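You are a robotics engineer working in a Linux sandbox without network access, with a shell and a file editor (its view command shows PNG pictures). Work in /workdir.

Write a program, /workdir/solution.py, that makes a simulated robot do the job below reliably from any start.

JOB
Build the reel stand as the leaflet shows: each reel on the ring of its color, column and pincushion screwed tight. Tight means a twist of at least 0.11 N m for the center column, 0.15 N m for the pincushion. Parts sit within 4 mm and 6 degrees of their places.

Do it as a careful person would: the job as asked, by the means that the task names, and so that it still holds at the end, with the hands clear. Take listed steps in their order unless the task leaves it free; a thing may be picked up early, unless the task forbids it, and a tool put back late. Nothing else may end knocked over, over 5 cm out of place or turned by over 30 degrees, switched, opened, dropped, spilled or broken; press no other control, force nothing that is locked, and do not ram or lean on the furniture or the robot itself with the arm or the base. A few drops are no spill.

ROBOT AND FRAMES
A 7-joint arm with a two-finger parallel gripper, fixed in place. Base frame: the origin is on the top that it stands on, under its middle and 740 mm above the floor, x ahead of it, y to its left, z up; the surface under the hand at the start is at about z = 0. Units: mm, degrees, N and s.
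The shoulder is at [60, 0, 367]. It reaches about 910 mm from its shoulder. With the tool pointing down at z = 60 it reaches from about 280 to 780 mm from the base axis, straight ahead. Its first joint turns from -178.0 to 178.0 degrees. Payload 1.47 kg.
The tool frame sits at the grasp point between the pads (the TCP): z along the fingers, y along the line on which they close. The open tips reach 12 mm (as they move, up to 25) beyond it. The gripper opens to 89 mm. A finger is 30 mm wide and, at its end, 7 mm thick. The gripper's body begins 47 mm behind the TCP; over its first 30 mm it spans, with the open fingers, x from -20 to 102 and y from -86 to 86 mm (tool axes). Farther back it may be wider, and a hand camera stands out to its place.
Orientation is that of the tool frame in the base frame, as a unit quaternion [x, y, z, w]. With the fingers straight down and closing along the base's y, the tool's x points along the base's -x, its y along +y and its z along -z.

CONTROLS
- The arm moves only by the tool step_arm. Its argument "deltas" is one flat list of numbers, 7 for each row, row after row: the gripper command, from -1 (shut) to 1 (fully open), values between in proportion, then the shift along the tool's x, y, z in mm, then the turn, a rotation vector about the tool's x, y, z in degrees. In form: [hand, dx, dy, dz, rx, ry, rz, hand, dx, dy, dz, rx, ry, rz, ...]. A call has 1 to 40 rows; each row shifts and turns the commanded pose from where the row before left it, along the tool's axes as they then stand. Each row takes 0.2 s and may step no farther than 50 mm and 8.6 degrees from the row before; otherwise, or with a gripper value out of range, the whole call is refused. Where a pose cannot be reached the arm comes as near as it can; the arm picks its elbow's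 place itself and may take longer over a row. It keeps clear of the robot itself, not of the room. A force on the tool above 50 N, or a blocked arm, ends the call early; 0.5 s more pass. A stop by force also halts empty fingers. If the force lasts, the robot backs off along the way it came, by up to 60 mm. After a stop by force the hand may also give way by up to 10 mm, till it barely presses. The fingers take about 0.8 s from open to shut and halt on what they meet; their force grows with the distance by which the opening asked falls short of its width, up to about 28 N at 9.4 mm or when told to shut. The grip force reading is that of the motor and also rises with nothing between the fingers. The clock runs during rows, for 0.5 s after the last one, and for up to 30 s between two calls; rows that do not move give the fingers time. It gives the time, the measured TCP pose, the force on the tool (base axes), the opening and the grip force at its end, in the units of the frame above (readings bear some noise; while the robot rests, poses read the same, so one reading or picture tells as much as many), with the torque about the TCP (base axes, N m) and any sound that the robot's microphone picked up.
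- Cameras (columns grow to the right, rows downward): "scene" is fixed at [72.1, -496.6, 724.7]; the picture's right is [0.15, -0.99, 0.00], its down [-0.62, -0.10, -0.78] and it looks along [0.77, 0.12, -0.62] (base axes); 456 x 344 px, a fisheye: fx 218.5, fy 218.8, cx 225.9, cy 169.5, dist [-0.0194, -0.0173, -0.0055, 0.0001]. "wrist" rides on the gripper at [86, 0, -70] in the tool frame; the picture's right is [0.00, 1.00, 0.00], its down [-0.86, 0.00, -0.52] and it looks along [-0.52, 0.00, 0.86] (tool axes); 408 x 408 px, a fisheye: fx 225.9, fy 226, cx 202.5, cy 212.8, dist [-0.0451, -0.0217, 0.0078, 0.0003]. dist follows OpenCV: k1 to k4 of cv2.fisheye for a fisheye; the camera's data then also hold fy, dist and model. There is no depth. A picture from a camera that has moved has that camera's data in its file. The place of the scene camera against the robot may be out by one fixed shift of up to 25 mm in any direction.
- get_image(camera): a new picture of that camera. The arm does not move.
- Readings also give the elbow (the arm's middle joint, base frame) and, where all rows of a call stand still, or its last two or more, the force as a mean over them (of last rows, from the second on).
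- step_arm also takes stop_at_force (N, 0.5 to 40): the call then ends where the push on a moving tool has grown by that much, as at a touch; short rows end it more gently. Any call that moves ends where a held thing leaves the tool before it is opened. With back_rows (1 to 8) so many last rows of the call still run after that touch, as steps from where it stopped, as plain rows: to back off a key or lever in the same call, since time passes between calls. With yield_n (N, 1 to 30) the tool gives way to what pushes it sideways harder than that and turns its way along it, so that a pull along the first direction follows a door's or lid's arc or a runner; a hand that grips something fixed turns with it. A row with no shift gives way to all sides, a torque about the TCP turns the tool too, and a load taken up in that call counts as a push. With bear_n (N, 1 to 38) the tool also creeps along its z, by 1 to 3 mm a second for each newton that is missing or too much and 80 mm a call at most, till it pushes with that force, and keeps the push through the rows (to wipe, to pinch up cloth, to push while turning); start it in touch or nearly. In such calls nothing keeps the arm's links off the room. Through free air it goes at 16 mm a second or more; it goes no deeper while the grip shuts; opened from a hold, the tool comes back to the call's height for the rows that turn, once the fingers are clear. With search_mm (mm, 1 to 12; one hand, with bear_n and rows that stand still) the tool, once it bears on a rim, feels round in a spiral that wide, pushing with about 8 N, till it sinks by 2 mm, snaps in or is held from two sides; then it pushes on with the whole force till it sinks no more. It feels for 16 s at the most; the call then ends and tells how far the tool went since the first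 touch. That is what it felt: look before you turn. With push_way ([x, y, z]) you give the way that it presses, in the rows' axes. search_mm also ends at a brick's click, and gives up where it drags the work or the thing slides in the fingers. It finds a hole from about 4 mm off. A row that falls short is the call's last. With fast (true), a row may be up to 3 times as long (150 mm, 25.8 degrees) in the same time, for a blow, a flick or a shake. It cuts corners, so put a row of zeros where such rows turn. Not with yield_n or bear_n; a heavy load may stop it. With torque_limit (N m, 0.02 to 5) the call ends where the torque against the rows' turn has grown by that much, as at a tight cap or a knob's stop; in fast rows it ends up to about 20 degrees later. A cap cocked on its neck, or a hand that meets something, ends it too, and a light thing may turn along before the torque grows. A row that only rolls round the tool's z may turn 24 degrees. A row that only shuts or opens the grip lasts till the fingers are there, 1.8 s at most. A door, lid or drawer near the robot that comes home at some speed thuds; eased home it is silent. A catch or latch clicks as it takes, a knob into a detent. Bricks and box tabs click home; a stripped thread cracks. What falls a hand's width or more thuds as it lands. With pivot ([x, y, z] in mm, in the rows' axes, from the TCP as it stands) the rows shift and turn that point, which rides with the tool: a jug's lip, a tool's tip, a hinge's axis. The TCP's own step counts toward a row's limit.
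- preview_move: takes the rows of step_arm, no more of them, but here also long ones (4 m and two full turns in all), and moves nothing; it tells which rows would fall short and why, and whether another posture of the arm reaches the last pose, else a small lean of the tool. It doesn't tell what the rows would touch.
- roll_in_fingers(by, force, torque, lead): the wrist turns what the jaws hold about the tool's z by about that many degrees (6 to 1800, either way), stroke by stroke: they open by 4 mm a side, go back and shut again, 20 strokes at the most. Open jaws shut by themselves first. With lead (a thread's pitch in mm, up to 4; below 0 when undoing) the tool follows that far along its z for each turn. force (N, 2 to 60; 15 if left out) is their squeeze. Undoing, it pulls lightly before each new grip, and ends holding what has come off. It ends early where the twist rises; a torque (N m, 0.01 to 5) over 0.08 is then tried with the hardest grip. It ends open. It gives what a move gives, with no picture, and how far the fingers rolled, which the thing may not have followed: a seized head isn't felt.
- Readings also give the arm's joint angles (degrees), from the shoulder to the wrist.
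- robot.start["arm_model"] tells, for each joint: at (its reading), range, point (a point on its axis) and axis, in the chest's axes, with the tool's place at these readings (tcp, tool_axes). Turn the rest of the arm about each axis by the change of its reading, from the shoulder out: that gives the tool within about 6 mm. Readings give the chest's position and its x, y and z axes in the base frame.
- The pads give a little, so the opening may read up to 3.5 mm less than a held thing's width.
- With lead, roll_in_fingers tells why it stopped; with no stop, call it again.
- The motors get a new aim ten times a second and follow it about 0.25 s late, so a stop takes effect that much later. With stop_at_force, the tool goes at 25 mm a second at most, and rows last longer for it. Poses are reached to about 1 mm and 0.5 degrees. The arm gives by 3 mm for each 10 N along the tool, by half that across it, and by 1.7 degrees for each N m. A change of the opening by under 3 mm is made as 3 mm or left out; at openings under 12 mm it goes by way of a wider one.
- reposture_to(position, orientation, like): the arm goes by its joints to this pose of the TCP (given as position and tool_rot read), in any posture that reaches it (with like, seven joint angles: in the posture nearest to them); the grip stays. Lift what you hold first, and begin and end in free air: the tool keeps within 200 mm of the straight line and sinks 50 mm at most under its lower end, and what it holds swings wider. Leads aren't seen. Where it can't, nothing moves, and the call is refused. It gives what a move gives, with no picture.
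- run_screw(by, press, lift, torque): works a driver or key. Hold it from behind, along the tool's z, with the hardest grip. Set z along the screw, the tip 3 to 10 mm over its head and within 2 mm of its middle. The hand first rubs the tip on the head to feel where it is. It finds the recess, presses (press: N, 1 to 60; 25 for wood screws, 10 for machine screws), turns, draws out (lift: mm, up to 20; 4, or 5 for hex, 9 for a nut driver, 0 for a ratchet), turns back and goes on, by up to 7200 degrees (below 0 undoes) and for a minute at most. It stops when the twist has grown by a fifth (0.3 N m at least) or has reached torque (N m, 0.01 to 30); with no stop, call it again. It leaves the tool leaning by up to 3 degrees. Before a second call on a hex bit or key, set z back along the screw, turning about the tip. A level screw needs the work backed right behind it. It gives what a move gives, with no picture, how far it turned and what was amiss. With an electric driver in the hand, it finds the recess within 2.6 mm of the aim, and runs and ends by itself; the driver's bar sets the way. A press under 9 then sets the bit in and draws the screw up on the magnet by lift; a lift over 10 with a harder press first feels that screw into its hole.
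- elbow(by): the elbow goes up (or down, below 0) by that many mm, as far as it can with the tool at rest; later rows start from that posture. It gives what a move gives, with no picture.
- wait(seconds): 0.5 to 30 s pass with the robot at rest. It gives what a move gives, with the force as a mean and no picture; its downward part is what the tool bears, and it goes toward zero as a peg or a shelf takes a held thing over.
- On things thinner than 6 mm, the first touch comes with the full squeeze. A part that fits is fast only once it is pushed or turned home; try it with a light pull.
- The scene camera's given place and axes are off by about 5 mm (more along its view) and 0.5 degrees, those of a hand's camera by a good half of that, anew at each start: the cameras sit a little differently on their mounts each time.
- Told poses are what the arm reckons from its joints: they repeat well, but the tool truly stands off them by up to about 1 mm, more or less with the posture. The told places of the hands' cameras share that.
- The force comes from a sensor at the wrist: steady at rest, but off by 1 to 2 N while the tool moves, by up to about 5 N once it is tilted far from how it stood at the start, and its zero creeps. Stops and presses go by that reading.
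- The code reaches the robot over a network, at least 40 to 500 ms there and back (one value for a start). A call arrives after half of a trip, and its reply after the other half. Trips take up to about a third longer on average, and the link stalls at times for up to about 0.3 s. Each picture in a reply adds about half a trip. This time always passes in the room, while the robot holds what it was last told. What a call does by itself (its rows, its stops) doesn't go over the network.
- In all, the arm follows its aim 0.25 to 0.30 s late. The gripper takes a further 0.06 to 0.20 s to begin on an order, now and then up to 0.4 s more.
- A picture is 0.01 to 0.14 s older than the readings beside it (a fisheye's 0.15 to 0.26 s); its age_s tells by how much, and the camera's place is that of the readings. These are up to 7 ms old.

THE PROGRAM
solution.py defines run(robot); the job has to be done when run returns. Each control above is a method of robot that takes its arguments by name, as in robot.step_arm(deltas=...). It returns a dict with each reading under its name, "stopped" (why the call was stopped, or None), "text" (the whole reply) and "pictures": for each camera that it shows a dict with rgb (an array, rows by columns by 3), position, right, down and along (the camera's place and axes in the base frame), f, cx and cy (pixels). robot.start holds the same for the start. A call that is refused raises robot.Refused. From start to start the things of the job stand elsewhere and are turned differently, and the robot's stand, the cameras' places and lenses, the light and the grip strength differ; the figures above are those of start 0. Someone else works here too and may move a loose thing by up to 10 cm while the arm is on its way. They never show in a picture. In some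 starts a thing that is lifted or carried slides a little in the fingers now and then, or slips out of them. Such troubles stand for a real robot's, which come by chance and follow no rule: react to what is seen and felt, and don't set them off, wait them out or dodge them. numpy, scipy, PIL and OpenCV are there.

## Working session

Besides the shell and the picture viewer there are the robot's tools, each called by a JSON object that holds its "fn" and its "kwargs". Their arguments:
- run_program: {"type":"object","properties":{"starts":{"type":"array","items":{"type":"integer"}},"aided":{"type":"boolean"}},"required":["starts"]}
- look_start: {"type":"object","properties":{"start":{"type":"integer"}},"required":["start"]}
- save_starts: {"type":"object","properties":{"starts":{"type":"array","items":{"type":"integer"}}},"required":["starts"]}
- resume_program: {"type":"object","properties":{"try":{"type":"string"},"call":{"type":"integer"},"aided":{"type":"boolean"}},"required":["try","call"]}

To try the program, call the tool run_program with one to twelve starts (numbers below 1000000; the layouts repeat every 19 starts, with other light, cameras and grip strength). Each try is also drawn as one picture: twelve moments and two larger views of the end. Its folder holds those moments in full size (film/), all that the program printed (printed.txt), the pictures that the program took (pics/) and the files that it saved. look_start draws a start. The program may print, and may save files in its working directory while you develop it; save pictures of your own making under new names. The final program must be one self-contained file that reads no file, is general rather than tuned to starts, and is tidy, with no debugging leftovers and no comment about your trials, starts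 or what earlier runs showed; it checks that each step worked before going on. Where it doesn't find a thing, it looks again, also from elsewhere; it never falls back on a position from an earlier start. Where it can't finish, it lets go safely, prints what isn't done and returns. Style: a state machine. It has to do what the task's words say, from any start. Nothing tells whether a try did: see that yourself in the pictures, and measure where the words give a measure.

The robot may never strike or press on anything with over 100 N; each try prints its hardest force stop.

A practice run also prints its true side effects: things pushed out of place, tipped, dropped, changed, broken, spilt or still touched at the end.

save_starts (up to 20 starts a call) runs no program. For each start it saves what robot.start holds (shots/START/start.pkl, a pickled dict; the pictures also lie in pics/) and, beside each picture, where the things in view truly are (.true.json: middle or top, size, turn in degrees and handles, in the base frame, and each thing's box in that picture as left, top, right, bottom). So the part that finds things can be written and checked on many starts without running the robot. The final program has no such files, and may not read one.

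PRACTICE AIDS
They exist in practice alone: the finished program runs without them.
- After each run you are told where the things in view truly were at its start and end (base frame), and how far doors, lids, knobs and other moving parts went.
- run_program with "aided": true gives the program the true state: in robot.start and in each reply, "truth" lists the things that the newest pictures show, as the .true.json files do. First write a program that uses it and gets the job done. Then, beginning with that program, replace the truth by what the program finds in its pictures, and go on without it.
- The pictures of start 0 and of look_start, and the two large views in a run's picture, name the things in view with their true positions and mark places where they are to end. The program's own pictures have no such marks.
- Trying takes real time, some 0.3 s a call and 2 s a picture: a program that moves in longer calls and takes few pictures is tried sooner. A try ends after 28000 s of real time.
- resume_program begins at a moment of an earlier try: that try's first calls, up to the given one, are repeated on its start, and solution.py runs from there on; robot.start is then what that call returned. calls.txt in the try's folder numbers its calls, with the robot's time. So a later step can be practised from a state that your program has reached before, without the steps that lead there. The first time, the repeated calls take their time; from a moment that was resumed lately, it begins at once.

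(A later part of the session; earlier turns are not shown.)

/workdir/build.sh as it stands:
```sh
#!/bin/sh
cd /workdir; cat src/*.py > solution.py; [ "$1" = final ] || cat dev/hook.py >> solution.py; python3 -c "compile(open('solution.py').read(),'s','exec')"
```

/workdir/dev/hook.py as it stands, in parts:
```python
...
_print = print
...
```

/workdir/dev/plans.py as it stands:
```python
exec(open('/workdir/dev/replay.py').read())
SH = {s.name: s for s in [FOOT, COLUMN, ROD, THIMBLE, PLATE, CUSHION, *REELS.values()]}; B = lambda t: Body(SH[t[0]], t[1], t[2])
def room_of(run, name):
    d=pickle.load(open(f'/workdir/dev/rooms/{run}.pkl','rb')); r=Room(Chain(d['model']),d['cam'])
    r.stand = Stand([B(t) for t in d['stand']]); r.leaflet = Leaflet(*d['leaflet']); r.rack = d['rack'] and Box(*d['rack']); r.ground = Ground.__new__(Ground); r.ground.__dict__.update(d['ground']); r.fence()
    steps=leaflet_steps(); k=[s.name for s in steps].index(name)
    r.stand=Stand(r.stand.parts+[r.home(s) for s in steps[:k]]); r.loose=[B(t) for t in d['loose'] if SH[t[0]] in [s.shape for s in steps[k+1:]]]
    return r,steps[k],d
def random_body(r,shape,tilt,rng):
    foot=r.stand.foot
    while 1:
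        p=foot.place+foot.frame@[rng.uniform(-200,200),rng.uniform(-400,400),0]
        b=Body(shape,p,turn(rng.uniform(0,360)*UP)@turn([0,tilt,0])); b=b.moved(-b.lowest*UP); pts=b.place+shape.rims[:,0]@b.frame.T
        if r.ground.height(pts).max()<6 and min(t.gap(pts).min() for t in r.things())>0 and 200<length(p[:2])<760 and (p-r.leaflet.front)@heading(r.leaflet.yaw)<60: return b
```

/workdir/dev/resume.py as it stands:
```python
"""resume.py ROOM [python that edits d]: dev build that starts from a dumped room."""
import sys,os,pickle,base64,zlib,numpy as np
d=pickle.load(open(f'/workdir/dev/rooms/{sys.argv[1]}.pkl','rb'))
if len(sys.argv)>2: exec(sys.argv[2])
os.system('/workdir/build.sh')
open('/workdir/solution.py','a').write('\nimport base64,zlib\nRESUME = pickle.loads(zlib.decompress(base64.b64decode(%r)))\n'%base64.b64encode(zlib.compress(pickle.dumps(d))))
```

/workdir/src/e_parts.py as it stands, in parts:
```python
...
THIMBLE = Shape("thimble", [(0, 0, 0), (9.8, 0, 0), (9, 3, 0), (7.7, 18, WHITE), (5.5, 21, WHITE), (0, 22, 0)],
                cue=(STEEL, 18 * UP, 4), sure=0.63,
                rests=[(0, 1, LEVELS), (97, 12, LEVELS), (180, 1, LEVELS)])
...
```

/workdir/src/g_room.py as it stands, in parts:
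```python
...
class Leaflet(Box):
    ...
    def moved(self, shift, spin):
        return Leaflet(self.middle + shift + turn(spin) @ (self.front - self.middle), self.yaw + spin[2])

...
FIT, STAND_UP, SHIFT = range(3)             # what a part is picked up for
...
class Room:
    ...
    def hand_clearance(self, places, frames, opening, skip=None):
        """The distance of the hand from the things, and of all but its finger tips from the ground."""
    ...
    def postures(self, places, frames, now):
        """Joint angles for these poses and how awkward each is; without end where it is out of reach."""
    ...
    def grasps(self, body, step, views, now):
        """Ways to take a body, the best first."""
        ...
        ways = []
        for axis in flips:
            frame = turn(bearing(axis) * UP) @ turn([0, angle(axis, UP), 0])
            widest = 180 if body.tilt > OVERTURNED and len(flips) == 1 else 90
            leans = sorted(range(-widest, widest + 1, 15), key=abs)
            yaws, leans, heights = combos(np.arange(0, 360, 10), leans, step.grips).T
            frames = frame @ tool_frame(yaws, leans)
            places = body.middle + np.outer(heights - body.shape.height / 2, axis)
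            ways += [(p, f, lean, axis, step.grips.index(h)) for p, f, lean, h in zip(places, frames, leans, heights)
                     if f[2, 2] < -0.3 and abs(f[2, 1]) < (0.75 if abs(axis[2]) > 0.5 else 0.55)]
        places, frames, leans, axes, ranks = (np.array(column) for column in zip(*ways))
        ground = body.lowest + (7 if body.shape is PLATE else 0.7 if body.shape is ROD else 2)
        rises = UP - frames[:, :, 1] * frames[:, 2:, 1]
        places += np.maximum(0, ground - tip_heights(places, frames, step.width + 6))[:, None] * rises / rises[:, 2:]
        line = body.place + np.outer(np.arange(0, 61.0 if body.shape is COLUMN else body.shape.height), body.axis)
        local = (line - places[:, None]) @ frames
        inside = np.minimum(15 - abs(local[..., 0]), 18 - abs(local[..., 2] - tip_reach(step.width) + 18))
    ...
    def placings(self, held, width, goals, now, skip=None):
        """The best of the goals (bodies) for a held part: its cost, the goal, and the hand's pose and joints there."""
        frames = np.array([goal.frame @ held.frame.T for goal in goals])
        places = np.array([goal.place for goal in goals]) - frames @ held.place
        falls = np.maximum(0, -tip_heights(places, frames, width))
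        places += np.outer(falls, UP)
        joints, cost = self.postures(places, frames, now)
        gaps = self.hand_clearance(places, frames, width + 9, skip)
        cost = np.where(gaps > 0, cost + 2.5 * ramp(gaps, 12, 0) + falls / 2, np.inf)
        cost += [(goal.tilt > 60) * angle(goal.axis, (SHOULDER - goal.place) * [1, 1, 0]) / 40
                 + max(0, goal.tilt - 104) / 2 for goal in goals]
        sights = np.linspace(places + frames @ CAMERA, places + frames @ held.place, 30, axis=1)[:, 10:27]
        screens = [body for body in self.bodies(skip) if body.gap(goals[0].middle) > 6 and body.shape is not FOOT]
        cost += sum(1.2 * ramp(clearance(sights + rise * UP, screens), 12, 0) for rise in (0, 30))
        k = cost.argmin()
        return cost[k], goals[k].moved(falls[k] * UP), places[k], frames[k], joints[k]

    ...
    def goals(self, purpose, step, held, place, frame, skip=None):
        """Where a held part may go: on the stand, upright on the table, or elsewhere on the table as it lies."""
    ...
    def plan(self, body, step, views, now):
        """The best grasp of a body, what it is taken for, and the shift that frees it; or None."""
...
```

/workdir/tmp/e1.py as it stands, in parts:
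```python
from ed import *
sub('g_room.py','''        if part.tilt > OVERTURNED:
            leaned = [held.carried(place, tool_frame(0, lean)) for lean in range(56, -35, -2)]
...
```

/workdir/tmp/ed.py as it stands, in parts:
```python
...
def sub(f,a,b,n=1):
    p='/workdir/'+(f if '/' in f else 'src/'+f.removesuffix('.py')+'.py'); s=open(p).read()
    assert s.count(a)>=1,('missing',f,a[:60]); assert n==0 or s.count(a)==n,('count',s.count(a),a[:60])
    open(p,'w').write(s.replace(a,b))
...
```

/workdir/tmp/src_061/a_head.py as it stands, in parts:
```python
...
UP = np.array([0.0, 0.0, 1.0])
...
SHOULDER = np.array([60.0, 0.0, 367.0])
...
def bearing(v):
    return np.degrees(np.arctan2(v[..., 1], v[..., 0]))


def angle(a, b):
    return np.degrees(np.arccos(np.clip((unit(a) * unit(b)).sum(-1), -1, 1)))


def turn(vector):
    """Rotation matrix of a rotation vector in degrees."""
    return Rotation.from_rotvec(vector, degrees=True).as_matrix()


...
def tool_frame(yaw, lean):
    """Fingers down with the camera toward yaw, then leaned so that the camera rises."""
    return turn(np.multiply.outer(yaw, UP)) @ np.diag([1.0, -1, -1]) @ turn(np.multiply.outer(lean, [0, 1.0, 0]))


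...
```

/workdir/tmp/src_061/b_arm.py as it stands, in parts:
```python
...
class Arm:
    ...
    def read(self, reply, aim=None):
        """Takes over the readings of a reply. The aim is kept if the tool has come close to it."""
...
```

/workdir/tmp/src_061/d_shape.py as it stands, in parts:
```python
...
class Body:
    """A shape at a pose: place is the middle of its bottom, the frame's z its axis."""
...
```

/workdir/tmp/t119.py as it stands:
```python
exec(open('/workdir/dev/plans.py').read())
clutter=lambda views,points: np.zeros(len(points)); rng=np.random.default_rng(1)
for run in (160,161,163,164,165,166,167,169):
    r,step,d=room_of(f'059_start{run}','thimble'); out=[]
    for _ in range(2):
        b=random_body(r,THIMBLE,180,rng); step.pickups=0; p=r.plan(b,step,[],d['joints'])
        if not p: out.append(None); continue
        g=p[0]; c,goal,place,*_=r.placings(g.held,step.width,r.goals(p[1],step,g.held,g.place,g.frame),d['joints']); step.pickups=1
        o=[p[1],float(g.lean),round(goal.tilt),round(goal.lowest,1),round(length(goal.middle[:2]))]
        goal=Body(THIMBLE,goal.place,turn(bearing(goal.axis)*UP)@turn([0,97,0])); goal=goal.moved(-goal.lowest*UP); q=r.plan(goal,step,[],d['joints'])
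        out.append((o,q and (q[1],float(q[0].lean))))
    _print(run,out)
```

```bash
cd /workdir/tmp; export OMP_NUM_THREADS=1; cp src_061/e_parts.py ../src/e_parts.py; python3 - <<'E'
from ed import *
sub('g_room.py','''            ways += [(p, f, lean, axis''','''            if widest > 90 and body.shape is THIMBLE:       # by the very tips, so that it can be laid right down
                places -= 20 * frames[:, :, 2]
            ways += [(p, f, lean, axis''',1)
E
cd ..; sed -i 's/round(length(goal.middle\[:2\]))\]/g.held.place.round().tolist()]/' tmp/t119.py; python3 tmp/t119.py | sed 's/np.float64//g'
```

```text
160 [([2, -135.0, 101, (2.7), [4.0, 0.0, 16.0]], (0, -45.0)), ([2, 150.0, 98, (5.9), [-4.0, 0.0, 13.0]], (0, -45.0))]
161 [([2, -135.0, 101, (2.6), [4.0, 0.0, 16.0]], (0, -45.0)), ([2, -135.0, 101, (2.7), [4.0, 0.0, 16.0]], (0, -45.0))]
163 [([2, -135.0, 101, (2.7), [4.0, -0.0, 16.0]], (0, -45.0)), ([2, -135.0, 101, (2.7), [4.0, -0.0, 16.0]], (0, -45.0))]
164 [([2, -135.0, 101, (2.7), [4.0, 0.0, 16.0]], (0, -45.0)), ([2, 150.0, 98, (6.0), [-4.0, 0.0, 13.0]], (0, -45.0))]
165 [([2, -135.0, 101, (2.7), [4.0, 0.0, 16.0]], (2, -90.0)), ([2, -135.0, 101, (2.7), [4.0, 0.0, 16.0]], (2, -90.0))]
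166 [([2, -135.0, 101, (2.7), [4.0, 0.0, 16.0]], (2, -90.0)), ([2, -135.0, 101, (2.7), [4.0, 0.0, 16.0]], (2, -90.0))]
167 [([2, 150.0, 98, (5.9), [-4.0, -0.0, 13.0]], (2, -90.0)), ([2, -135.0, 101, (2.6), [4.0, 0.0, 16.0]], (2, -90.0))]
169 [([2, -135.0, 101, (2.7), [4.0, -0.0, 16.0]], (0, -45.0)), ([2, -135.0, 101, (2.1), [2.0, 0.0, 18.0]], (0, -45.0))]
```

```bash
cd /workdir; export OMP_NUM_THREADS=1; cat > tmp/t120.py <<'E'
exec(open('/workdir/dev/plans.py').read())
clutter=lambda views,points: np.zeros(len(points)); rng=np.random.default_rng(1)
for run in (165,166,167):
    r,step,d=room_of(f'059_start{run}','thimble'); _print(run,r.stand.foot.place,r.leaflet.front,round(r.leaflet.yaw))
    for _ in range(1):
        b=random_body(r,THIMBLE,180,rng); step.pickups=0; p=r.plan(b,step,[],d['joints'])
        g=p[0]; c,goal,place,*_=r.placings(g.held,step.width,r.goals(p[1],step,g.held,g.place,g.frame),d['joints']); step.pickups=1
        goal=Body(THIMBLE,goal.place,turn(bearing(goal.axis)*UP)@turn([0,97,0])); goal=goal.moved(-goal.lowest*UP)
        _print(' berth',goal.middle,round(bearing(goal.axis)),round(bearing(SHOULDER-goal.place)),c)
        G=r.grasps(goal,step,[],d['joints']); seen=set()
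        for g in G:
            if g.lean not in seen and abs(g.lean)<=60:
                seen.add(g.lean); _print('  ',g.lean,round(g.cost,1),g.joints.round(),[round(r.placings(g.held,step.width,r.goals(pp,step,g.held,g.place,g.frame),d['joints'])[0],1) for pp in (0,1,2)])
        _print('  best',G[0].lean,G[0].cost)
E
python3 tmp/t120.py | sed 's/np.float64//g'
```

```text
165 [ 380.8 -280.8    0. ] [ 116.8 -429.     0. ] 273
 berth [ 540.7 -160.8    8.5] -158 162 3.090929057768594
   -60.0 7.9 [-73.  56.  42. 134.  -4. -15. -68.] [(inf), (4.0), (0.9)]
  best -90.0 4.907725818618085
166 [229.9 230.3  -0. ] [409.8  -0.7   0. ] 356
 berth [389.9 330.3   8.5] -135 -135 2.2362899196578
   -60.0 7.2 [ 43.  46.   2. 144.   1. -47.  -2.] [(inf), (8.1), (0.8)]
  best -90.0 4.766767743110964
167 [279.5 279.4   0. ] [443.9  28.6   0. ] 7
 berth [ 99.5 499.3   8.5] -95 -95 2.219026635230339
   -60.0 5.1 [ 84.  46.   2. 139.   1. -43.  -2.] [(inf), (3.8), (0.7)]
   60.0 9.9 [ 75.  47.  12. 139.   8. -43. 167.] [(inf), (12.1), (3.3)]
  best -90.0 4.6615942819384655
```

```bash
cd /workdir/tmp; export OMP_NUM_THREADS=1; python3 - <<'E'
from ed import *
sub('g_room.py','''        cost += [(goal.tilt > 60) * angle(goal.axis, (SHOULDER - goal.place) * [1, 1, 0]) / 40
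                 + max(0, goal.tilt - 104) / 2 for goal in goals]
''','''        if goals[0].tilt > 60:              # it has to stay on its side, and be taken again from its top end
            middles, axes = np.array([[goal.middle + 8 * UP, goal.axis] for goal in goals]).swapaxes(0, 1)
            again = middles, tool_frame(bearing(-axes), np.full(len(goals), 53))
            blocked = 5 * (self.hand_clearance(*again, width + 15, skip) < 3)
            cost += np.minimum(self.postures(*again, now)[1] + blocked, 5) + max(0, goals[0].tilt - 104) / 2
''',1)
E
cd ..; python3 tmp/t120.py | sed 's/np.float64//g';  python3 tmp/t119.py | sed 's/np.float64//g'
```

```text
165 [ 380.8 -280.8    0. ] [ 116.8 -429.     0. ] 273
 berth [ 600.8 -120.8    8.5] 167 167 1.864540263742812
   -60.0 5.3 [-14.  48.   2. 129.   2. -35.  -2.] [(inf), (4.0), (1.5)]
   -45.0 5.4 [-14.  59.   2. 128.   0. -59.  -2.] [(inf), (7.7), (1.5)]
   60.0 9.6 [  -5.   49.  -10.  129.   -9.  -35. -167.] [(inf), (9.1), (3.8)]
  best -90.0 4.90301015961656
166 [229.9 230.3  -0. ] [409.8  -0.7   0. ] 356
 berth [109.9 550.3   8.5] -95 -95 1.5338541982091656
   -60.0 5.2 [ 83.  48.   2. 130.   2. -35.  -2.] [(inf), (3.9), (1.2)]
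   -45.0 5.3 [ 83.  59.   2. 128.   0. -60.  -2.] [(inf), (7.6), (1.3)]
   60.0 10.7 [ 77.  49.  10. 130.   9. -36. 167.] [(inf), (13.4), (3.9)]
  best -90.0 4.77526064417258
167 [279.5 279.4   0. ] [443.9  28.6   0. ] 7
 berth [-20.5 559.4   8.5] 98 -82 8.566033757500158
  best 90.0 4.70327155441981
160 [([2, -135.0, 101, (2.7), [4.0, 0.0, 16.0]], (0, -45.0)), ([2, 150.0, 98, (5.9), [-4.0, 0.0, 13.0]], (0, -45.0))]
161 [([2, -135.0, 101, (2.6), [4.0, 0.0, 16.0]], (0, -45.0)), ([2, -135.0, 101, (2.7), [4.0, 0.0, 16.0]], (0, -45.0))]
163 [([2, -135.0, 101, (2.7), [4.0, -0.0, 16.0]], (0, -45.0)), ([2, -135.0, 101, (2.7), [4.0, -0.0, 16.0]], (0, -45.0))]
164 [([2, -135.0, 101, (2.7), [4.0, 0.0, 16.0]], (0, -45.0)), ([2, 150.0, 98, (6.0), [-4.0, 0.0, 13.0]], (2, 90.0))]
165 [([2, -135.0, 101, (2.7), [4.0, 0.0, 16.0]], (0, -45.0)), ([2, -120.0, 98, (0.8), [4.0, 0.0, 18.0]], (0, -45.0))]
166 [([2, -135.0, 101, (2.7), [4.0, 0.0, 16.0]], (1, -45.0)), ([2, -120.0, 98, (0.8), [4.0, 0.0, 18.0]], (1, -45.0))]
167 [([2, 150.0, 98, (5.9), [-4.0, -0.0, 13.0]], (2, 90.0)), ([2, -135.0, 101, (2.6), [4.0, 0.0, 16.0]], (1, -45.0))]
169 [([2, -135.0, 101, (2.7), [4.0, -0.0, 16.0]], (0, -45.0)), ([2, -135.0, 101, (2.1), [2.0, 0.0, 18.0]], (0, -45.0))]
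```

```bash
cd /workdir; export OMP_NUM_THREADS=1; cat > tmp/t121.py <<'E'
exec(open('/workdir/dev/plans.py').read())
clutter=lambda views,points: np.zeros(len(points)); rng=np.random.default_rng(2)
for run in (160,161,163,164,165,166,167,169):
    r,step,d=room_of(f'059_start{run}','thimble')
    for tilt in (97,180):
        b=random_body(r,THIMBLE,tilt,rng); out=[]
        for step.pickups in range(5):
            p=r.plan(b,step,[],d['joints'])
            if not p: out.append(None); break
            g=p[0]; c,goal,place,*_=r.placings(g.held,step.width,r.goals(p[1],step,g.held,g.place,g.frame),d['joints'])
            out.append(f"{'FUS'[p[1]]}{g.lean:.0f} h{g.held.place[0]:.0f},{g.held.place[2]:.0f} t{goal.tilt:.0f} f{goal.lowest:.0f}")
            if p[1]==FIT: break
            b=Body(THIMBLE,goal.place,turn(bearing(goal.axis)*UP)@turn([0,97*(goal.tilt>45),0])); b=b.moved(-b.lowest*UP)
        _print(run,tilt,*out,sep=' | ')
E
time python3 tmp/t121.py; grep -n "def seat_in_fingers" -A32 src/f_find.py
```

```text
160 | 97 | S90 h-1,19 t97 f0 | F-45 h3,35 t0 f26
160 | 180 | S-135 h4,16 t101 f3 | F-45 h3,35 t0 f26
161 | 97 | S-90 h10,20 t97 f0 | F-45 h3,35 t0 f26
161 | 180 | S-120 h4,18 t98 f1 | F-45 h3,35 t0 f26
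163 | 97 | S-90 h10,20 t97 f0 | F-45 h3,35 t0 f26
163 | 180 | S-135 h4,16 t101 f3 | F-45 h3,35 t0 f26
164 | 97 | S-90 h10,20 t97 f0 | F-45 h3,35 t0 f26
164 | 180 | S-135 h4,16 t101 f3 | F-45 h3,35 t0 f26
165 | 97 | S-90 h10,20 t97 f0 | F-45 h3,35 t0 f26
165 | 180 | S150 h-4,13 t98 f6 | F-45 h3,35 t0 f26
166 | 97 | S-90 h10,20 t97 f-0 | U-45 h3,35 t11 f0 | F0 h-0,27 t0 f26
166 | 180 | S150 h-4,13 t98 f6 | S90 h-10,20 t97 f0 | U-45 h3,35 t11 f-0 | F0 h-0,27 t0 f26
167 | 97 | None
167 | 180 | S150 h-4,13 t98 f6 | S90 h-10,20 t97 f-0 | F-45 h3,35 t0 f26
169 | 97 | S60 h3,24 t97 f0 | F-45 h3,35 t0 f26
169 | 180 | S150 h-4,13 t98 f6 | F-45 h3,35 t0 f26
141:def seat_in_fingers(part, view, place, frame, others, sag):
142-    """The pose of a held part, which may have slid or turned. A turn about its own axis or a slide downward, or
143-    along sag (the way that was down before), is readily believed; any other change has to be plain to see."""
144-    slides = combos(np.arange(-9, 9.1, 1.5), [0], np.arange(-15, 24.1, 1.5)) @ frame.T
145-    spins = [spin * part.axis for spin in (np.arange(-16, 17, 2) if part.shape.fold else [0])]
146-    swings = [side * swing * frame[:, 1] for swing in (*range(3, 24, 3), *range(24, 61, 6)) for side in (-1, 1)]
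147-    if part.shape is ROD:                   # so thin that it may even cant between the pads
148-        swings += [cant * np.cross(part.axis, frame[:, 1]) for cant in range(-10, 11) if abs(cant) > 1]
149-    lever = part.middle - place - 10 * frame[:, 2]
150-    turned = [part.moved((turn(spin) - np.eye(3)) @ lever, spin) for spin in spins + swings]
151-    swung = np.arange(len(turned))[:, None] >= len(spins)
152-    moved = swung | (length(slides) > 1.6)
153-    scores = np.array([match(body, [view], others, slides) for body in turned])
154-    odd = (swung | moved & (np.minimum(angle(slides, -UP), angle(slides, sag)) > 14)) * ramp(scores, 0.9, 0.75)
155-    scores -= 0.002 * (length(slides) + length(np.array(spins + swings))[:, None]) * (1 + odd) + 0.04 * slides.any(1)
156-    scores -= odd * (0.03 + 0.012 * abs(slides @ unit(part.middle - view.eye)))
157-    slid = (scores - 0.08 - 0.15 * odd)[moved].max() > max(scores[~moved].max(), 0.15)
158-    k, j = np.unravel_index(np.where(moved == slid, scores, -1).argmax(), scores.shape)
159-    if scores[k, j] > 0.22:                 # a part that hardly shows is taken to sit as it did
160-        part = turned[k].moved(slides[j])
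161-    if slid:
162-        return fit(part, [view], [0.3, 0.1, 0.4, 0.1, 0.3, 1], others, (3, 2, 2), frame)
163-    return fit(part, [view], [0.1, 0.1, 0.03, 0.02, 0.05, 1], others, (3, 2, 2), frame) if part.shape.fold else part
164-
165-
166-def search(shape, seed, views, others, rests):
167-    """The pose of a shape that best explains the views, with its cue near the seed, and its score."""
168-    span = np.arange(-12, 12.1, 3 if shape.radius > 5 else 2)
169-    tried = []
170-    for tilt, count, supports in rests:
171-        for yaw in np.arange(count) * 360 / count / (shape.fold if shape.fold and not tilt else 1):
172-            frame = turn(yaw * UP) @ turn([0, tilt, 0])
173-            body = Body(shape, seed - frame @ shape.cue[1], frame)
real	1m20.317s
user	1m15.417s
sys	0m4.527s
```

```bash
cd /workdir; python3 dev/resume.py 059_start161 "d['left']=3; d['only']=1; d['loose']=[t for t in d['loose'] if t[0]!='thimble']+[('thimble',np.array([568,-158,22.]),np.diag([1.,-1,-1]))]"; tail -c 300 solution.py | head -c 100; sed -n '100,103p' runs/059_start161/calls.txt | cut -c1-150
```

```text
vDFGYHhNTOCHe0Jlls3vqioaO5xYcX/KMwRfmI7Cs6Ll/97u35tTOWoOxI/xbpl+vgv/R/ZEHMz47f+F45qi/3K/4IZ8W9bc0Pk1100 144.9 s reposture_to
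101 145.7 s step_arm
102 145.8 s get_image
103 150.6 s step_arm
```

{"fn": "resume_program", "kwargs": {"try": "059_start161", "call": 102, "aided": true}}

```text
start 161: the program ran to its end; ended at 290 s after 108 calls; force stops 0; side effects: none; picture: runs/062_start161/film.png
truly, at the start (base frame, mm): brass rod middle [610.0, -330.0, 52.0], turned 0.0 degrees; cotton reel middle [581.0, -247.0, 31.0], turned 173.0 degrees; brass rod middle [560.0, -330.0, 52.0], turned 0.0 degrees; cotton reel middle [512.0, -174.0, 17.0], turned 4.0 degrees; brass rod middle [510.0, -330.0, 52.0], turned 0.0 degrees; cotton reel middle [646.0, -287.0, 31.0], turned 20.0 degrees; top plate middle [45.0, -300.0, 26.0], turned 180.0 degrees; thimble middle [95.0, -228.0, 19.0], turned 0.0 degrees; center column middle [173.0, -398.0, 19.0], turned -131.0 degrees; pincushion middle [160.0, -255.0, 31.0], turned 0.0 degrees; stand leaflet middle [58.0, -559.0, 133.0], turned 178.0 degrees; top parts board middle [90.0, -300.0, 9.0], turned 180.0 degrees; stand foot middle [330.0, -280.0, 21.0], turned 180.0 degrees
truly, at the end (base frame, mm): cotton reel middle [581.0, -247.0, 31.0], turned 173.0 degrees; brass rod middle [560.0, -330.0, 52.0], turned 0.0 degrees; cotton reel middle [512.0, -174.0, 17.0], turned 4.0 degrees; brass rod middle [510.0, -330.0, 52.0], turned 0.0 degrees; top plate middle [45.0, -300.0, 26.0], turned -180.0 degrees; thimble middle [329.0, -215.0, 37.0], turned -38.0 degrees; center column middle [173.0, -398.0, 19.0], turned -130.0 degrees; pincushion middle [139.0, -306.0, 31.0], turned 0.0 degrees; stand foot middle [330.0, -280.0, 21.0], turned 180.0 degrees; reel board middle [560.0, -290.0, 16.0], turned -180.0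 degrees; top parts board middle [90.0, -300.0, 9.0], turned -180.0 degrees; small neck band middle [647.0, -450.0, 2.0], its own corners [[568.0, -415.0, 1.0], [567.0, -481.0, 1.0], [568.0, -484.0, 2.0], [568.0, -418.0, 3.0]], 56% lying open; stand leaflet middle [58.0, -559.0, 133.0], turned 178.0 degrees
The reel stand is built.
```

```bash
cd /workdir; grep -v "match\|find" runs/062_start161/log.txt | cut -c1-150 | head -40; ./build.sh; echo "DROPS = dict(steps=['rod for the green reel','rod for the blue reel','thimble'], n=1, cap=400, fit=True)" >> solution.py; cp -r src tmp/src_063
```

```text
  mount [-0.4, -0.47, -3.41, -0.2, 0.21, 0.0]
[0 0s] begin_step thimble
[0 0s] locate thimble
[12 158s] pick thimble
  part [ 568.  -157.5   10.5] T[-1.  -0.5 -0.5] tilt 180/180
  held [-4.3  0.  22.6] 135.10 w 20.00 purpose 2 [  8.  54. -11.  89. -32.  66. 139.]
[24 182s] set_down thimble
  inhand [-0. -0. -0.] [-0. -0.  0.] m 0.26 T[ 0.1 -0.4 -0.5] tilt 180/180
  inhand [ 0. -0. -0.] [-0.  0. -0.] m 0.19 T[-1.8 -0.8  0.5] tilt 101/101
   stop step_arm stopped in row 19: the force on the tool changed by as much as was ask [565.  -41.1  29.7] [0.  0.3 0.3] [-0.04, 0.0, 0.04] 20.00
  letgo [559.6 -40.7  15.5] [-5. 61.  1. 73. -1. 80.  0.]
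[38 202s] locate thimble
[51 217s] pick thimble
  part [554.4 -42.3   8.5] T[-0.6 -0.3 -0.5] tilt 97/96
  held [-5.3  0.  27.1] 44.90 w 16.50 purpose 0 [ -2.  52.  -0. 145.   4. -69.   2.]
[64 237s] insert thimble
  inhand [ 0.  0. -0.] [-0. -0.  0.] m 0.02 T[ 0.3 -0.8  1. ] tilt 0/3
  stand [-0.1 -1.7] -0.10 m 1.00 True T[-1.  -1.5 -0.4] tilt 0/0
## BADFIT [2 0 0]
  inhand [-1.5 -0.   0. ] [-0. -0.  0.] m 0.27 T[ 0.2 -1.6  2. ] tilt 0/3
  stand [ 0.2 -0.3] 0.10 m 0.72 True T[-0.8 -1.9 -0.4] tilt 0/0
   stop step_arm stopped in row 14: the force on the tool changed by as much as was ask [ 332.7 -193.2   54.4] [0.  0.4 0.1] [-0.04, 0.01, 0.02] 15.90
  lower: mouth [0. 0.] above 2.75
## SLID [ 3 -1  0] left 3
  inhand [ 0. -0. -0.] [0. 0. 0.] m 0.13 T[ 0.3 -1.9  2. ] tilt 0/3
  letgo [ 329.2 -216.8   29. ] [ -9.  24.  -5. 149. -88.  42. -10.]
[83 260s] check thimble
  stand [-0.3  2. ] 0.10 m 1.09 True T[-1.1  0.1 -0.4] tilt 0/0
## thimble: in place, 1.4 mm and 0.0 degrees off
[93 271s] begin_step 
[93 271s] review 
  stand [-0.1  0.1] -0.00 m 1.05 True T[-1.2  0.2 -0.4] tilt 0/0
[107 288s] park 
## The reel stand is built.
cpu 14
```

{"fn": "run_program", "kwargs": {"starts": [188,189,190,191,192,193,194,195,196,197], "aided": true}}

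```text
start 188: the program ran to its end; ended at 1182 s after 890 calls; force stops 0; side effects: none; picture: runs/063_start188/film.png
truly, at the start (base frame, mm): brass rod middle [637.0, 141.0, 52.0], turned 36.0 degrees; cotton reel middle [541.0, 191.0, 31.0], turned 71.0 degrees; brass rod middle [597.0, 111.0, 52.0], turned 36.0 degrees; cotton reel middle [691.0, 173.0, 27.0], turned 65.0 degrees; brass rod middle [557.0, 82.0, 52.0], turned 36.0 degrees; cotton reel middle [530.0, 266.0, 23.0], turned 151.0 degrees; top plate middle [196.0, -206.0, 26.0], turned -145.0 degrees; thimble middle [196.0, -119.0, 19.0], turned 35.0 degrees; center column middle [294.0, -239.0, 21.0], turned 30.0 degrees; pincushion middle [264.0, -103.0, 31.0], turned 35.0 degrees; stand foot middle [396.0, 0.0, 21.0], turned -135.0 degrees; reel board middle [573.0, 143.0, 16.0], turned -144.0 degrees; stand leaflet middle [397.0, -378.0, 133.0], turned -132.0 degrees; top parts board middle [233.0, -180.0, 9.0], turned -145.0 degrees
truly, at the end (base frame, mm): brass rod middle [352.0, -21.0, 29.0], turned 9.0 degrees; cotton reel middle [541.0, 191.0, 31.0], turned 71.0 degrees; brass rod middle [424.0, -29.0, 54.0], turned 1.0 degrees; cotton reel middle [691.0, 173.0, 27.0], turned 65.0 degrees; brass rod middle [378.0, -3.0, 29.0], turned 36.0 degrees; cotton reel middle [530.0, 266.0, 23.0], turned 151.0 degrees; top plate middle [196.0, -206.0, 26.0], turned -145.0 degrees; thimble middle [349.0, 48.0, 37.0], turned 121.0 degrees; center column middle [294.0, -239.0, 21.0], turned 30.0 degrees; pincushion middle [264.0, -103.0, 31.0], turned 35.0 degrees; stand foot middle [396.0, 0.0, 21.0], turned -135.0 degrees; reel board middle [573.0, 143.0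, 16.0], turned -144.0 degrees; small neck band middle [741.0, 104.0, 2.0], its own corners [[660.0, 73.0, 1.0], [706.0, 25.0, 1.0], [709.0, 24.0, 2.0], [661.0, 70.0, 3.0]], 56% lying open; top parts board middle [233.0, -180.0, 9.0], turned -145.0 degrees; stand leaflet middle [397.0, -378.0, 133.0], turned -132.0 degrees
The reel stand is built.

start 189: the program ran to its end; ended at 602 s after 397 calls; force stops 0; side effects: none; picture: runs/063_start189/film.png
truly, at the start (base frame, mm): brass rod middle [678.0, -332.0, 52.0], turned 6.0 degrees; cotton reel middle [621.0, -226.0, 31.0], turned -75.0 degrees; brass rod middle [629.0, -337.0, 52.0], turned 6.0 degrees; cotton reel middle [511.0, -336.0, 23.0], turned -88.0 degrees; brass rod middle [579.0, -342.0, 52.0], turned 6.0 degrees; cotton reel middle [708.0, -278.0, 31.0], turned -140.0 degrees; top plate middle [94.0, -315.0, 26.0], turned -176.0 degrees; thimble middle [139.0, -240.0, 19.0], turned 4.0 degrees; center column middle [183.0, -367.0, 21.0], turned 4.0 degrees; pincushion middle [206.0, -263.0, 31.0], turned 4.0 degrees; stand leaflet middle [113.0, -554.0, 133.0], turned -177.0 degrees; top parts board middle [139.0, -312.0, 9.0], turned -176.0 degrees; stand foot middle [380.0, -280.0, 21.0], turned 180.0 degrees
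truly, at the end (base frame, mm): brass rod middle [344.0, -259.0, 54.0], turned -170.0 degrees; cotton reel middle [621.0, -226.0, 31.0], turned -75.0 degrees; brass rod middle [380.0, -321.0, 54.0], turned -37.0 degrees; cotton reel middle [511.0, -336.0, 23.0], turned -88.0 degrees; brass rod middle [495.0, -275.0, 3.0], turned -26.0 degrees; cotton reel middle [708.0, -278.0, 31.0], turned -140.0 degrees; top plate middle [94.0, -315.0, 26.0], turned -176.0 degrees; thimble middle [380.0, -213.0, 37.0], turned 145.0 degrees; center column middle [183.0, -367.0, 21.0], turned 4.0 degrees; pincushion middle [206.0, -263.0, 31.0], turned 4.0 degrees; stand foot middle [380.0, -280.0, 21.0], turned -180.0 degrees; reel board middle [624.0, -297.0, 16.0], turned -174.0 degrees; top parts board middle [139.0, -312.0, 9.0], turned -176.0 degrees; small neck band middle [697.0, -450.0, 2.0], its own corners [[618.0, -415.0, 1.0], [617.0, -481.0, 1.0], [618.0, -484.0, 2.0], [618.0, -418.0, 3.0]], 56% lying open; stand leaflet middle [113.0, -554.0, 133.0], turned -177.0 degrees
The reel stand is built.

start 190: the program ran to its end; ended at 1038 s after 561 calls; force stops 0; side effects: none; picture: runs/063_start190/film.png
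truly, at the start (base frame, mm): brass rod middle [332.0, -134.0, 52.0], turned 91.0 degrees; cotton reel middle [260.0, -130.0, 31.0], turned 16.0 degrees; brass rod middle [333.0, -184.0, 52.0], turned 91.0 degrees; cotton reel middle [267.0, -272.0, 31.0], turned -14.0 degrees; brass rod middle [334.0, -234.0, 52.0], turned 91.0 degrees; cotton reel middle [166.0, -140.0, 23.0], turned 74.0 degrees; top plate middle [288.0, -709.0, 26.0], turned -95.0 degrees; thimble middle [220.0, -653.0, 19.0], turned 85.0 degrees; center column middle [406.0, -541.0, 13.0], turned 12.0 degrees; pincushion middle [253.0, -590.0, 31.0], turned 85.0 degrees; reel board middle [293.0, -185.0, 16.0], turned -89.0 degrees; stand foot middle [280.0, -420.0, 21.0], turned -90.0 degrees; small neck band middle [450.0, -102.0, 2.0], its own corners [[415.0, -182.0, 1.0], [482.0, -182.0, 1.0], [484.0, -181.0, 2.0], [418.0, -182.0, 3.0]], 56% lying open; grey cardigan middle [245.0, 109.0, 28.0], its own corners (two of the hem, then the upper outer ends) [[253.0, 183.0, 3.0], [315.0, 30.0, 3.0], [244.0, 54.0, 5.0], [188.0, 111.0, 2.0]], the middle of its top edge [303.0, 136.0, 2.0], 16% lying open; stand leaflet middle [521.0, -604.0, 133.0], turned -92.0 degrees
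truly, at the end (base frame, mm): brass rod middle [259.0, -455.0, 54.0], turned -27.0 degrees; cotton reel middle [259.0, -126.0, 31.0], turned 17.0 degrees; brass rod middle [321.0, -420.0, 54.0], turned 44.0 degrees; cotton reel middle [271.0, -268.0, 31.0], turned -12.0 degrees; brass rod middle [296.0, -322.0, 3.0], turned 105.0 degrees; cotton reel middle [166.0, -140.0, 23.0], turned 74.0 degrees; top plate middle [288.0, -709.0, 26.0], turned -95.0 degrees; thimble middle [215.0, -420.0, 37.0], turned 29.0 degrees; center column middle [406.0, -541.0, 13.0], turned 12.0 degrees; pincushion middle [253.0, -590.0, 31.0], turned 85.0 degrees; stand foot middle [280.0, -420.0, 21.0], turned -90.0 degrees; reel board middle [293.0, -179.0, 16.0], turned -87.0 degrees; top parts board middle [292.0, -664.0, 9.0], turned -95.0 degrees; stand leaflet middle [521.0, -604.0, 133.0], turned -92.0 degrees; small neck band middle [450.0, -102.0, 2.0], its own corners [[415.0, -182.0, 1.0], [482.0, -182.0, 1.0], [484.0, -181.0, 2.0], [418.0, -182.0, 3.0]], 56% lying open
The reel stand is built.

start 191: the program ran to its end; ended at 1084 s after 703 calls; force stops 0; side effects: none; picture: runs/063_start191/film.png
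truly, at the start (base frame, mm): cotton reel middle [641.0, 364.0, 23.0], turned 175.0 degrees; brass rod middle [665.0, 198.0, 52.0], turned 45.0 degrees; cotton reel middle [755.0, 211.0, 23.0], turned -109.0 degrees; brass rod middle [629.0, 162.0, 52.0], turned 45.0 degrees; cotton reel middle [708.0, 319.0, 27.0], turned 179.0 degrees; top plate middle [280.0, -124.0, 26.0], turned -126.0 degrees; thimble middle [251.0, -41.0, 19.0], turned 54.0 degrees; center column middle [363.0, -216.0, 13.0], turned 138.0 degrees; pincushion middle [311.0, -4.0, 31.0], turned 54.0 degrees; stand foot middle [467.0, 71.0, 21.0], turned -135.0 degrees; top parts board middle [307.0, -87.0, 9.0], turned -126.0 degrees; reel board middle [636.0, 226.0, 16.0], turned -135.0 degrees; stand leaflet middle [466.0, -309.0, 133.0], turned -136.0 degrees
truly, at the end (base frame, mm): brass rod middle [428.0, 61.0, 54.0], turned 136.0 degrees; cotton reel middle [641.0, 364.0, 23.0], turned 175.0 degrees; brass rod middle [496.0, 42.0, 54.0], turned 17.0 degrees; cotton reel middle [755.0, 211.0, 23.0], turned -109.0 degrees; brass rod middle [577.0, 193.0, 11.0], turned 33.0 degrees; cotton reel middle [707.0, 319.0, 27.0], turned 179.0 degrees; top plate middle [280.0, -124.0, 26.0], turned -126.0 degrees; thimble middle [421.0, 116.0, 37.0], turned -37.0 degrees; center column middle [365.0, -218.0, 13.0], turned 136.0 degrees; pincushion middle [311.0, -4.0, 31.0], turned 54.0 degrees; stand foot middle [467.0, 71.0, 21.0], turned -135.0 degrees; reel board middle [636.0, 226.0, 16.0], turned -135.0 degrees; top parts board middle [307.0, -87.0, 9.0], turned -126.0 degrees; small neck band middle [812.0, 175.0, 2.0], its own corners [[731.0, 143.0, 1.0], [777.0, 96.0, 1.0],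 [780.0, 95.0, 2.0], [732.0, 141.0, 3.0]], 56% lying open; stand leaflet middle [461.0, -310.0, 133.0], turned -135.0 degrees
The reel stand is built.

start 192: the program ran to its end; ended at 680 s after 425 calls; force stops 0; side effects: none; picture: runs/063_start192/film.png
truly, at the start (base frame, mm): brass rod middle [523.0, 127.0, 52.0], turned 45.0 degrees; cotton reel middle [513.0, 246.0, 23.0], turned 37.0 degrees; brass rod middle [488.0, 92.0, 52.0], turned 45.0 degrees; cotton reel middle [318.0, 102.0, 23.0], turned 134.0 degrees; brass rod middle [453.0, 56.0, 52.0], turned 45.0 degrees; cotton reel middle [572.0, 203.0, 23.0], turned 173.0 degrees; top plate middle [105.0, -245.0, 26.0], turned -132.0 degrees; thimble middle [86.0, -159.0, 19.0], turned 48.0 degrees; center column middle [241.0, -294.0, 13.0], turned 126.0 degrees; pincushion middle [150.0, -129.0, 31.0], turned 48.0 degrees; reel board middle [460.0, 120.0, 16.0], turned -135.0 degrees; stand foot middle [290.0, -35.0, 21.0], turned -135.0 degrees; small neck band middle [635.0, 69.0, 2.0], its own corners [[554.0, 37.0, 1.0], [600.0, -10.0, 1.0], [603.0, -11.0, 2.0], [555.0, 35.0, 3.0]], 56% lying open
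truly, at the end (base frame, mm): brass rod middle [563.0, 57.0, 5.0], turned 8.0 degrees; cotton reel middle [513.0, 246.0, 23.0], turned 37.0 degrees; brass rod middle [319.0, -64.0, 54.0], turned -10.0 degrees; cotton reel middle [318.0, 102.0, 23.0], turned 134.0 degrees; brass rod middle [250.0, -47.0, 54.0], turned 92.0 degrees; cotton reel middle [572.0, 203.0, 23.0], turned 173.0 degrees; top plate middle [105.0, -245.0, 26.0], turned -132.0 degrees; thimble middle [244.0, 11.0, 37.0], turned -98.0 degrees; center column middle [241.0, -294.0, 13.0], turned 126.0 degrees; pincushion middle [150.0, -129.0, 31.0], turned 48.0 degrees; stand foot middle [290.0, -35.0, 21.0], turned -135.0 degrees; reel board middle [460.0, 120.0, 16.0], turned -135.0 degrees; top parts board middle [136.0, -211.0, 9.0], turned -132.0 degrees; stand leaflet middle [307.0, -398.0, 133.0], turned -131.0 degrees; small neck band middle [635.0, 68.0, 2.0], its own corners [[554.0, 37.0, 1.0], [600.0, -10.0, 1.0], [603.0, -11.0, 2.0], [555.0, 35.0, 3.0]], 56% lying open
The reel stand is built.

start 193: the program ran to its end; ended at 567 s after 371 calls; force stops 0; side effects: none; picture: runs/063_start193/film.png
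truly, at the start (base frame, mm): brass rod middle [615.0, 187.0, 52.0], turned 41.0 degrees; cotton reel middle [460.0, 271.0, 23.0], turned 23.0 degrees; brass rod middle [578.0, 154.0, 52.0], turned 41.0 degrees; cotton reel middle [508.0, 155.0, 31.0], turned -27.0 degrees; brass rod middle [540.0, 121.0, 52.0], turned 41.0 degrees; cotton reel middle [506.0, 337.0, 23.0], turned 56.0 degrees; top plate middle [173.0, -180.0, 26.0], turned -135.0 degrees; center column middle [321.0, -119.0, 21.0], turned 174.0 degrees; pincushion middle [223.0, -67.0, 31.0], turned 45.0 degrees; stand leaflet middle [432.0, -287.0, 133.0], turned -140.0 degrees; stand foot middle [361.0, 35.0, 21.0], turned -135.0 degrees; top parts board middle [205.0, -149.0, 9.0], turned -135.0 degrees
truly, at the end (base frame, mm): brass rod middle [321.0, 24.0, 54.0], turned 10.0 degrees; cotton reel middle [460.0, 271.0, 23.0], turned 23.0 degrees; brass rod middle [389.0, 6.0, 54.0], turned -15.0 degrees; cotton reel middle [508.0, 155.0, 31.0], turned -27.0 degrees; brass rod middle [570.0, 245.0, 11.0], turned 28.0 degrees; cotton reel middle [506.0, 337.0, 23.0], turned 56.0 degrees; top plate middle [174.0, -189.0, 26.0], turned -140.0 degrees; thimble middle [315.0, 82.0, 37.0], turned -15.0 degrees; center column middle [368.0, -124.0, 13.0], turned 8.0 degrees; pincushion middle [223.0, -67.0, 31.0], turned 45.0 degrees; stand foot middle [361.0, 35.0, 21.0], turned -135.0 degrees; reel board middle [551.0, 184.0, 16.0], turned -139.0 degrees; top parts board middle [205.0, -149.0, 9.0], turned -135.0 degrees; small neck band middle [705.0, 139.0, 2.0], its own corners [[625.0, 108.0, 1.0], [671.0, 61.0, 1.0], [673.0, 60.0, 2.0], [626.0, 106.0, 3.0]], 56% lying open; stand leaflet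 middle [432.0, -287.0, 133.0], turned -140.0 degrees
The reel stand is built.

start 194: the program ran to its end; ended at 1249 s after 759 calls; force stops 0; side effects: none; picture: runs/063_start194/film.png
truly, at the start (base frame, mm): brass rod middle [618.0, -338.0, 52.0], turned -1.0 degrees; cotton reel middle [601.0, -181.0, 23.0], turned 60.0 degrees; brass rod middle [568.0, -337.0, 52.0], turned -1.0 degrees; cotton reel middle [456.0, -268.0, 23.0], turned -23.0 degrees; brass rod middle [518.0, -337.0, 52.0], turned -1.0 degrees; cotton reel middle [693.0, -283.0, 17.0], turned 98.0 degrees; top plate middle [56.0, -296.0, 26.0], turned -178.0 degrees; thimble middle [104.0, -223.0, 19.0], turned 2.0 degrees; center column middle [158.0, -410.0, 13.0], turned -63.0 degrees; pincushion middle [170.0, -248.0, 31.0], turned 2.0 degrees; stand foot middle [330.0, -280.0, 21.0], turned 180.0 degrees; reel board middle [569.0, -297.0, 16.0], turned 179.0 degrees; stand leaflet middle [125.0, -539.0, 133.0], turned -180.0 degrees; top parts board middle [101.0, -295.0, 9.0], turned -178.0 degrees; small neck band middle [647.0, -450.0, 2.0], its own corners [[568.0, -415.0, 1.0], [567.0, -481.0, 1.0], [568.0, -484.0, 2.0], [568.0, -418.0, 3.0]], 56% lying open
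truly, at the end (base frame, mm): brass rod middle [365.0, -406.0, 3.0], turned -92.0 degrees; cotton reel middle [601.0, -181.0, 23.0], turned 60.0 degrees; brass rod middle [330.0, -321.0, 54.0], turned -51.0 degrees; cotton reel middle [456.0, -268.0, 23.0], turned -23.0 degrees; brass rod middle [294.0, -260.0, 54.0], turned 121.0 degrees; cotton reel middle [693.0, -283.0, 17.0], turned 98.0 degrees; top plate middle [56.0, -296.0, 26.0], turned -178.0 degrees; thimble middle [330.0, -216.0, 37.0], turned -133.0 degrees; center column middle [158.0, -410.0, 13.0], turned -63.0 degrees; pincushion middle [170.0, -248.0, 31.0], turned 2.0 degrees; stand foot middle [330.0, -280.0, 21.0], turned -180.0 degrees; reel board middle [568.0, -297.0, 16.0], turned 179.0 degrees; stand leaflet middle [125.0, -544.0, 133.0], turned -179.0 degrees; top parts board middle [101.0, -295.0, 9.0], turned -178.0 degrees; small neck band middle [647.0, -450.0, 2.0], its own corners [[568.0, -415.0, 1.0], [567.0, -481.0, 1.0], [568.0, -484.0, 2.0], [568.0, -418.0, 3.0]], 56% lying open
The reel stand is built.

start 195: the program ran to its end; ended at 1314 s after 771 calls; force stops 0; side effects: none; picture: runs/063_start195/film.png
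truly, at the start (base frame, mm): brass rod middle [559.0, 92.0, 52.0], turned 45.0 degrees; cotton reel middle [418.0, 141.0, 27.0], turned 162.0 degrees; brass rod middle [523.0, 56.0, 52.0], turned 45.0 degrees; cotton reel middle [625.0, 46.0, 19.0], turned -127.0 degrees; brass rod middle [488.0, 21.0, 52.0], turned 45.0 degrees; cotton reel middle [585.0, 188.0, 23.0], turned 85.0 degrees; top plate middle [138.0, -286.0, 26.0], turned -135.0 degrees; thimble middle [122.0, -200.0, 19.0], turned 45.0 degrees; center column middle [231.0, -381.0, 13.0], turned -70.0 degrees; pincushion middle [187.0, -173.0, 31.0], turned 45.0 degrees; reel board middle [495.0, 85.0, 16.0], turned -135.0 degrees; stand foot middle [325.0, -71.0, 21.0], turned -135.0 degrees; small neck band middle [671.0, 33.0, 2.0], its own corners [[590.0, 2.0, 1.0], [636.0, -46.0, 1.0], [639.0, -47.0, 2.0], [591.0, -1.0, 3.0]], 56% lying open
truly, at the end (base frame, mm): brass rod middle [345.0, -20.0, 29.0], turned 106.0 degrees; cotton reel middle [418.0, 141.0, 27.0], turned 162.0 degrees; brass rod middle [354.0, -100.0, 54.0], turned -9.0 degrees; cotton reel middle [624.0, 43.0, 19.0], turned -136.0 degrees; brass rod middle [287.0, -84.0, 54.0], turned 116.0 degrees; top plate middle [138.0, -286.0, 26.0], turned -135.0 degrees; thimble middle [278.0, -25.0, 37.0], turned 179.0 degrees; center column middle [231.0, -381.0, 13.0], turned -70.0 degrees; pincushion middle [187.0, -173.0, 31.0], turned 45.0 degrees; stand foot middle [325.0, -71.0, 21.0], turned -135.0 degrees; reel board middle [495.0, 85.0, 16.0], turned -135.0 degrees; top parts board middle [170.0, -255.0, 9.0], turned -135.0 degrees; small neck band middle [672.0, 34.0, 2.0], its own corners [[595.0, -5.0, 1.0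], [646.0, -47.0, 1.0], [649.0, -48.0, 2.0], [597.0, -7.0, 3.0]], 57% lying open; stand leaflet middle [340.0, -437.0, 133.0], turned -135.0 degrees
The reel stand is built.

start 196: the program ran to its end; ended at 551 s after 374 calls; force stops 0; side effects: none; picture: runs/063_start196/film.png
truly, at the start (base frame, mm): brass rod middle [660.0, -330.0, 52.0], turned 0.0 degrees; cotton reel middle [748.0, -171.0, 23.0], turned 149.0 degrees; brass rod middle [610.0, -330.0, 52.0], turned 0.0 degrees; cotton reel middle [527.0, -196.0, 23.0], turned 165.0 degrees; brass rod middle [560.0, -330.0, 52.0], turned 0.0 degrees; cotton reel middle [748.0, -276.0, 23.0], turned -179.0 degrees; top plate middle [92.0, -287.0, 26.0], turned 179.0 degrees; thimble middle [142.0, -216.0, 19.0], turned -1.0 degrees; center column middle [221.0, -413.0, 13.0], turned -74.0 degrees; pincushion middle [207.0, -243.0, 31.0], turned -1.0 degrees; stand foot middle [380.0, -280.0, 21.0], turned 180.0 degrees; top parts board middle [137.0, -287.0, 9.0], turned 179.0 degrees; stand leaflet middle [194.0, -556.0, 133.0], turned 177.0 degrees; reel board middle [610.0, -290.0, 16.0], turned 180.0 degrees
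truly, at the end (base frame, mm): brass rod middle [345.0, -260.0, 54.0], turned 60.0 degrees; cotton reel middle [748.0, -171.0, 23.0], turned 149.0 degrees; brass rod middle [265.0, -423.0, 3.0], turned 126.0 degrees; cotton reel middle [527.0, -196.0, 23.0], turned 165.0 degrees; brass rod middle [380.0, -321.0, 54.0], turned 62.0 degrees; top plate middle [92.0, -287.0, 26.0], turned 179.0 degrees; thimble middle [379.0, -215.0, 37.0], turned 130.0 degrees; center column middle [221.0, -413.0, 13.0], turned -74.0 degrees; pincushion middle [207.0, -243.0, 31.0], turned -1.0 degrees; stand foot middle [380.0, -280.0, 21.0], turned -180.0 degrees; reel board middle [610.0, -290.0, 16.0], turned 180.0 degrees; stand leaflet middle [194.0, -556.0, 133.0], turned 177.0 degrees; top parts board middle [137.0, -287.0, 9.0], turned 179.0 degrees; small neck band middle [697.0, -450.0, 2.0], its own corners [[618.0, -415.0, 1.0], [617.0, -481.0, 1.0], [618.0, -484.0, 2.0], [618.0, -418.0, 3.0]], 56% lying open
The reel stand is built.

start 197: the program ran to its end; ended at 734 s after 503 calls; force stops 0; side effects: none; picture: runs/063_start197/film.png
truly, at the start (base frame, mm): brass rod middle [638.0, 157.0, 52.0], turned 49.0 degrees; cotton reel middle [492.0, 226.0, 23.0], turned 15.0 degrees; brass rod middle [605.0, 120.0, 52.0], turned 49.0 degrees; cotton reel middle [444.0, 94.0, 27.0], turned -108.0 degrees; brass rod middle [572.0, 82.0, 52.0], turned 49.0 degrees; cotton reel middle [557.0, 309.0, 23.0], turned 83.0 degrees; top plate middle [209.0, -216.0, 26.0], turned -135.0 degrees; thimble middle [193.0, -129.0, 19.0], turned 45.0 degrees; center column middle [259.0, -302.0, 20.0], turned -126.0 degrees; pincushion middle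 [258.0, -103.0, 31.0], turned 45.0 degrees; stand foot middle [396.0, 0.0, 21.0], turned -135.0 degrees; reel board middle [575.0, 146.0, 16.0], turned -131.0 degrees; small neck band middle [741.0, 104.0, 2.0], its own corners [[660.0, 73.0, 1.0], [706.0, 25.0, 1.0], [709.0, 24.0, 2.0], [661.0, 70.0, 3.0]], 56% lying open; stand leaflet middle [439.0, -342.0, 133.0], turned -133.0 degrees; top parts board middle [240.0, -184.0, 9.0], turned -135.0 degrees
truly, at the end (base frame, mm): brass rod middle [356.0, -11.0, 54.0], turned 74.0 degrees; cotton reel middle [492.0, 226.0, 23.0], turned 15.0 degrees; cotton reel middle [442.0, 99.0, 17.0], turned -84.0 degrees; brass rod middle [425.0, -29.0, 54.0], turned 93.0 degrees; cotton reel middle [557.0, 309.0, 23.0], turned 83.0 degrees; top plate middle [209.0, -216.0, 26.0], turned -135.0 degrees; thimble middle [350.0, 46.0, 37.0], turned 156.0 degrees; center column middle [259.0, -302.0, 20.0], turned -126.0 degrees; pincushion middle [258.0, -103.0, 31.0], turned 45.0 degrees; stand foot middle [396.0, 0.0, 21.0], turned -135.0 degrees; reel board middle [575.0, 146.0, 16.0], turned -131.0 degrees; top parts board middle [240.0, -184.0, 9.0], turned -135.0 degrees; small neck band middle [741.0, 104.0, 2.0], its own corners [[660.0, 73.0, 1.0], [706.0, 25.0, 1.0], [709.0, 24.0, 2.0], [661.0, 70.0, 3.0]], 56% lying open; stand leaflet middle [439.0, -342.0, 133.0], turned -133.0 degrees
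The reel stand is built.
```

```bash
cd /workdir; python3 dev/d.py 063 420 | cut -c1-520
```

```text
188 rod for the blue reel (157, 724) not at its place|@580,-25,3 t90/90|L59P0|GAUGE [ 1.2 -0.   0.7]|GAUGE [ 0.3 -0.   0.2]|SLID [ 1 -1 -2] left 2|SLID [ 1 -1 -2] left 3|SLID [ 1 -1 -1] left 2|SLID [ 1 -1 -2] left 3|SLID [ 1 -1 -2] left 2|SLID [ 1 -2 -2] left 3|GAUGE [-0.2  0.  -0.1]|SLID [ 1 -2 -2] left 2|SLID [ 2  1 -2] left 3 x2|SLID [ 2 -1 -2] left 2|GAUGE [ 0.2 -0.   0.1]|SLID [ 2  0 -2] left 3 x3|SLID [ 2  1 -3] left 3|SLID [ 2  0 -3] left 3|SLID [ 2 -1 -2] left 3|GAUGE [-0.1 -0.  -0.1]|SLID [ 1 -1 -2] left 3
191 thimble (252, 679) @381,-237,8 t97/110|DRAG|the hand cannot get at it|@380,-237,9 t97/110|DRAG|the hand cannot get at it|@380,-236,8 t97/110|DRAG|the hand cannot get at it|@380,-236,8 t97/110|DRAG|the hand cannot get at it|@380,-237,9 t97/110|DRAG|the hand cannot get at it|@380,-237,9 t97/110|DRAG|the hand cannot get at it|@380,-237,10 t97/110|L60P2|LEFT|not at its place|@698,-161,10 t97/96|DRAG|@705,-156,10 t97/96|DRAG|@705,-153,10 t97/98|DRAG|@711,-151,9 t97/96|DRAG|@720,-142,10 t97/98|DRAG|@726,-141,10 t97/9
{'rod for the green reel': '10/10', 'rod for the blue reel': '9/10', 'thimble': '10/10'}
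```

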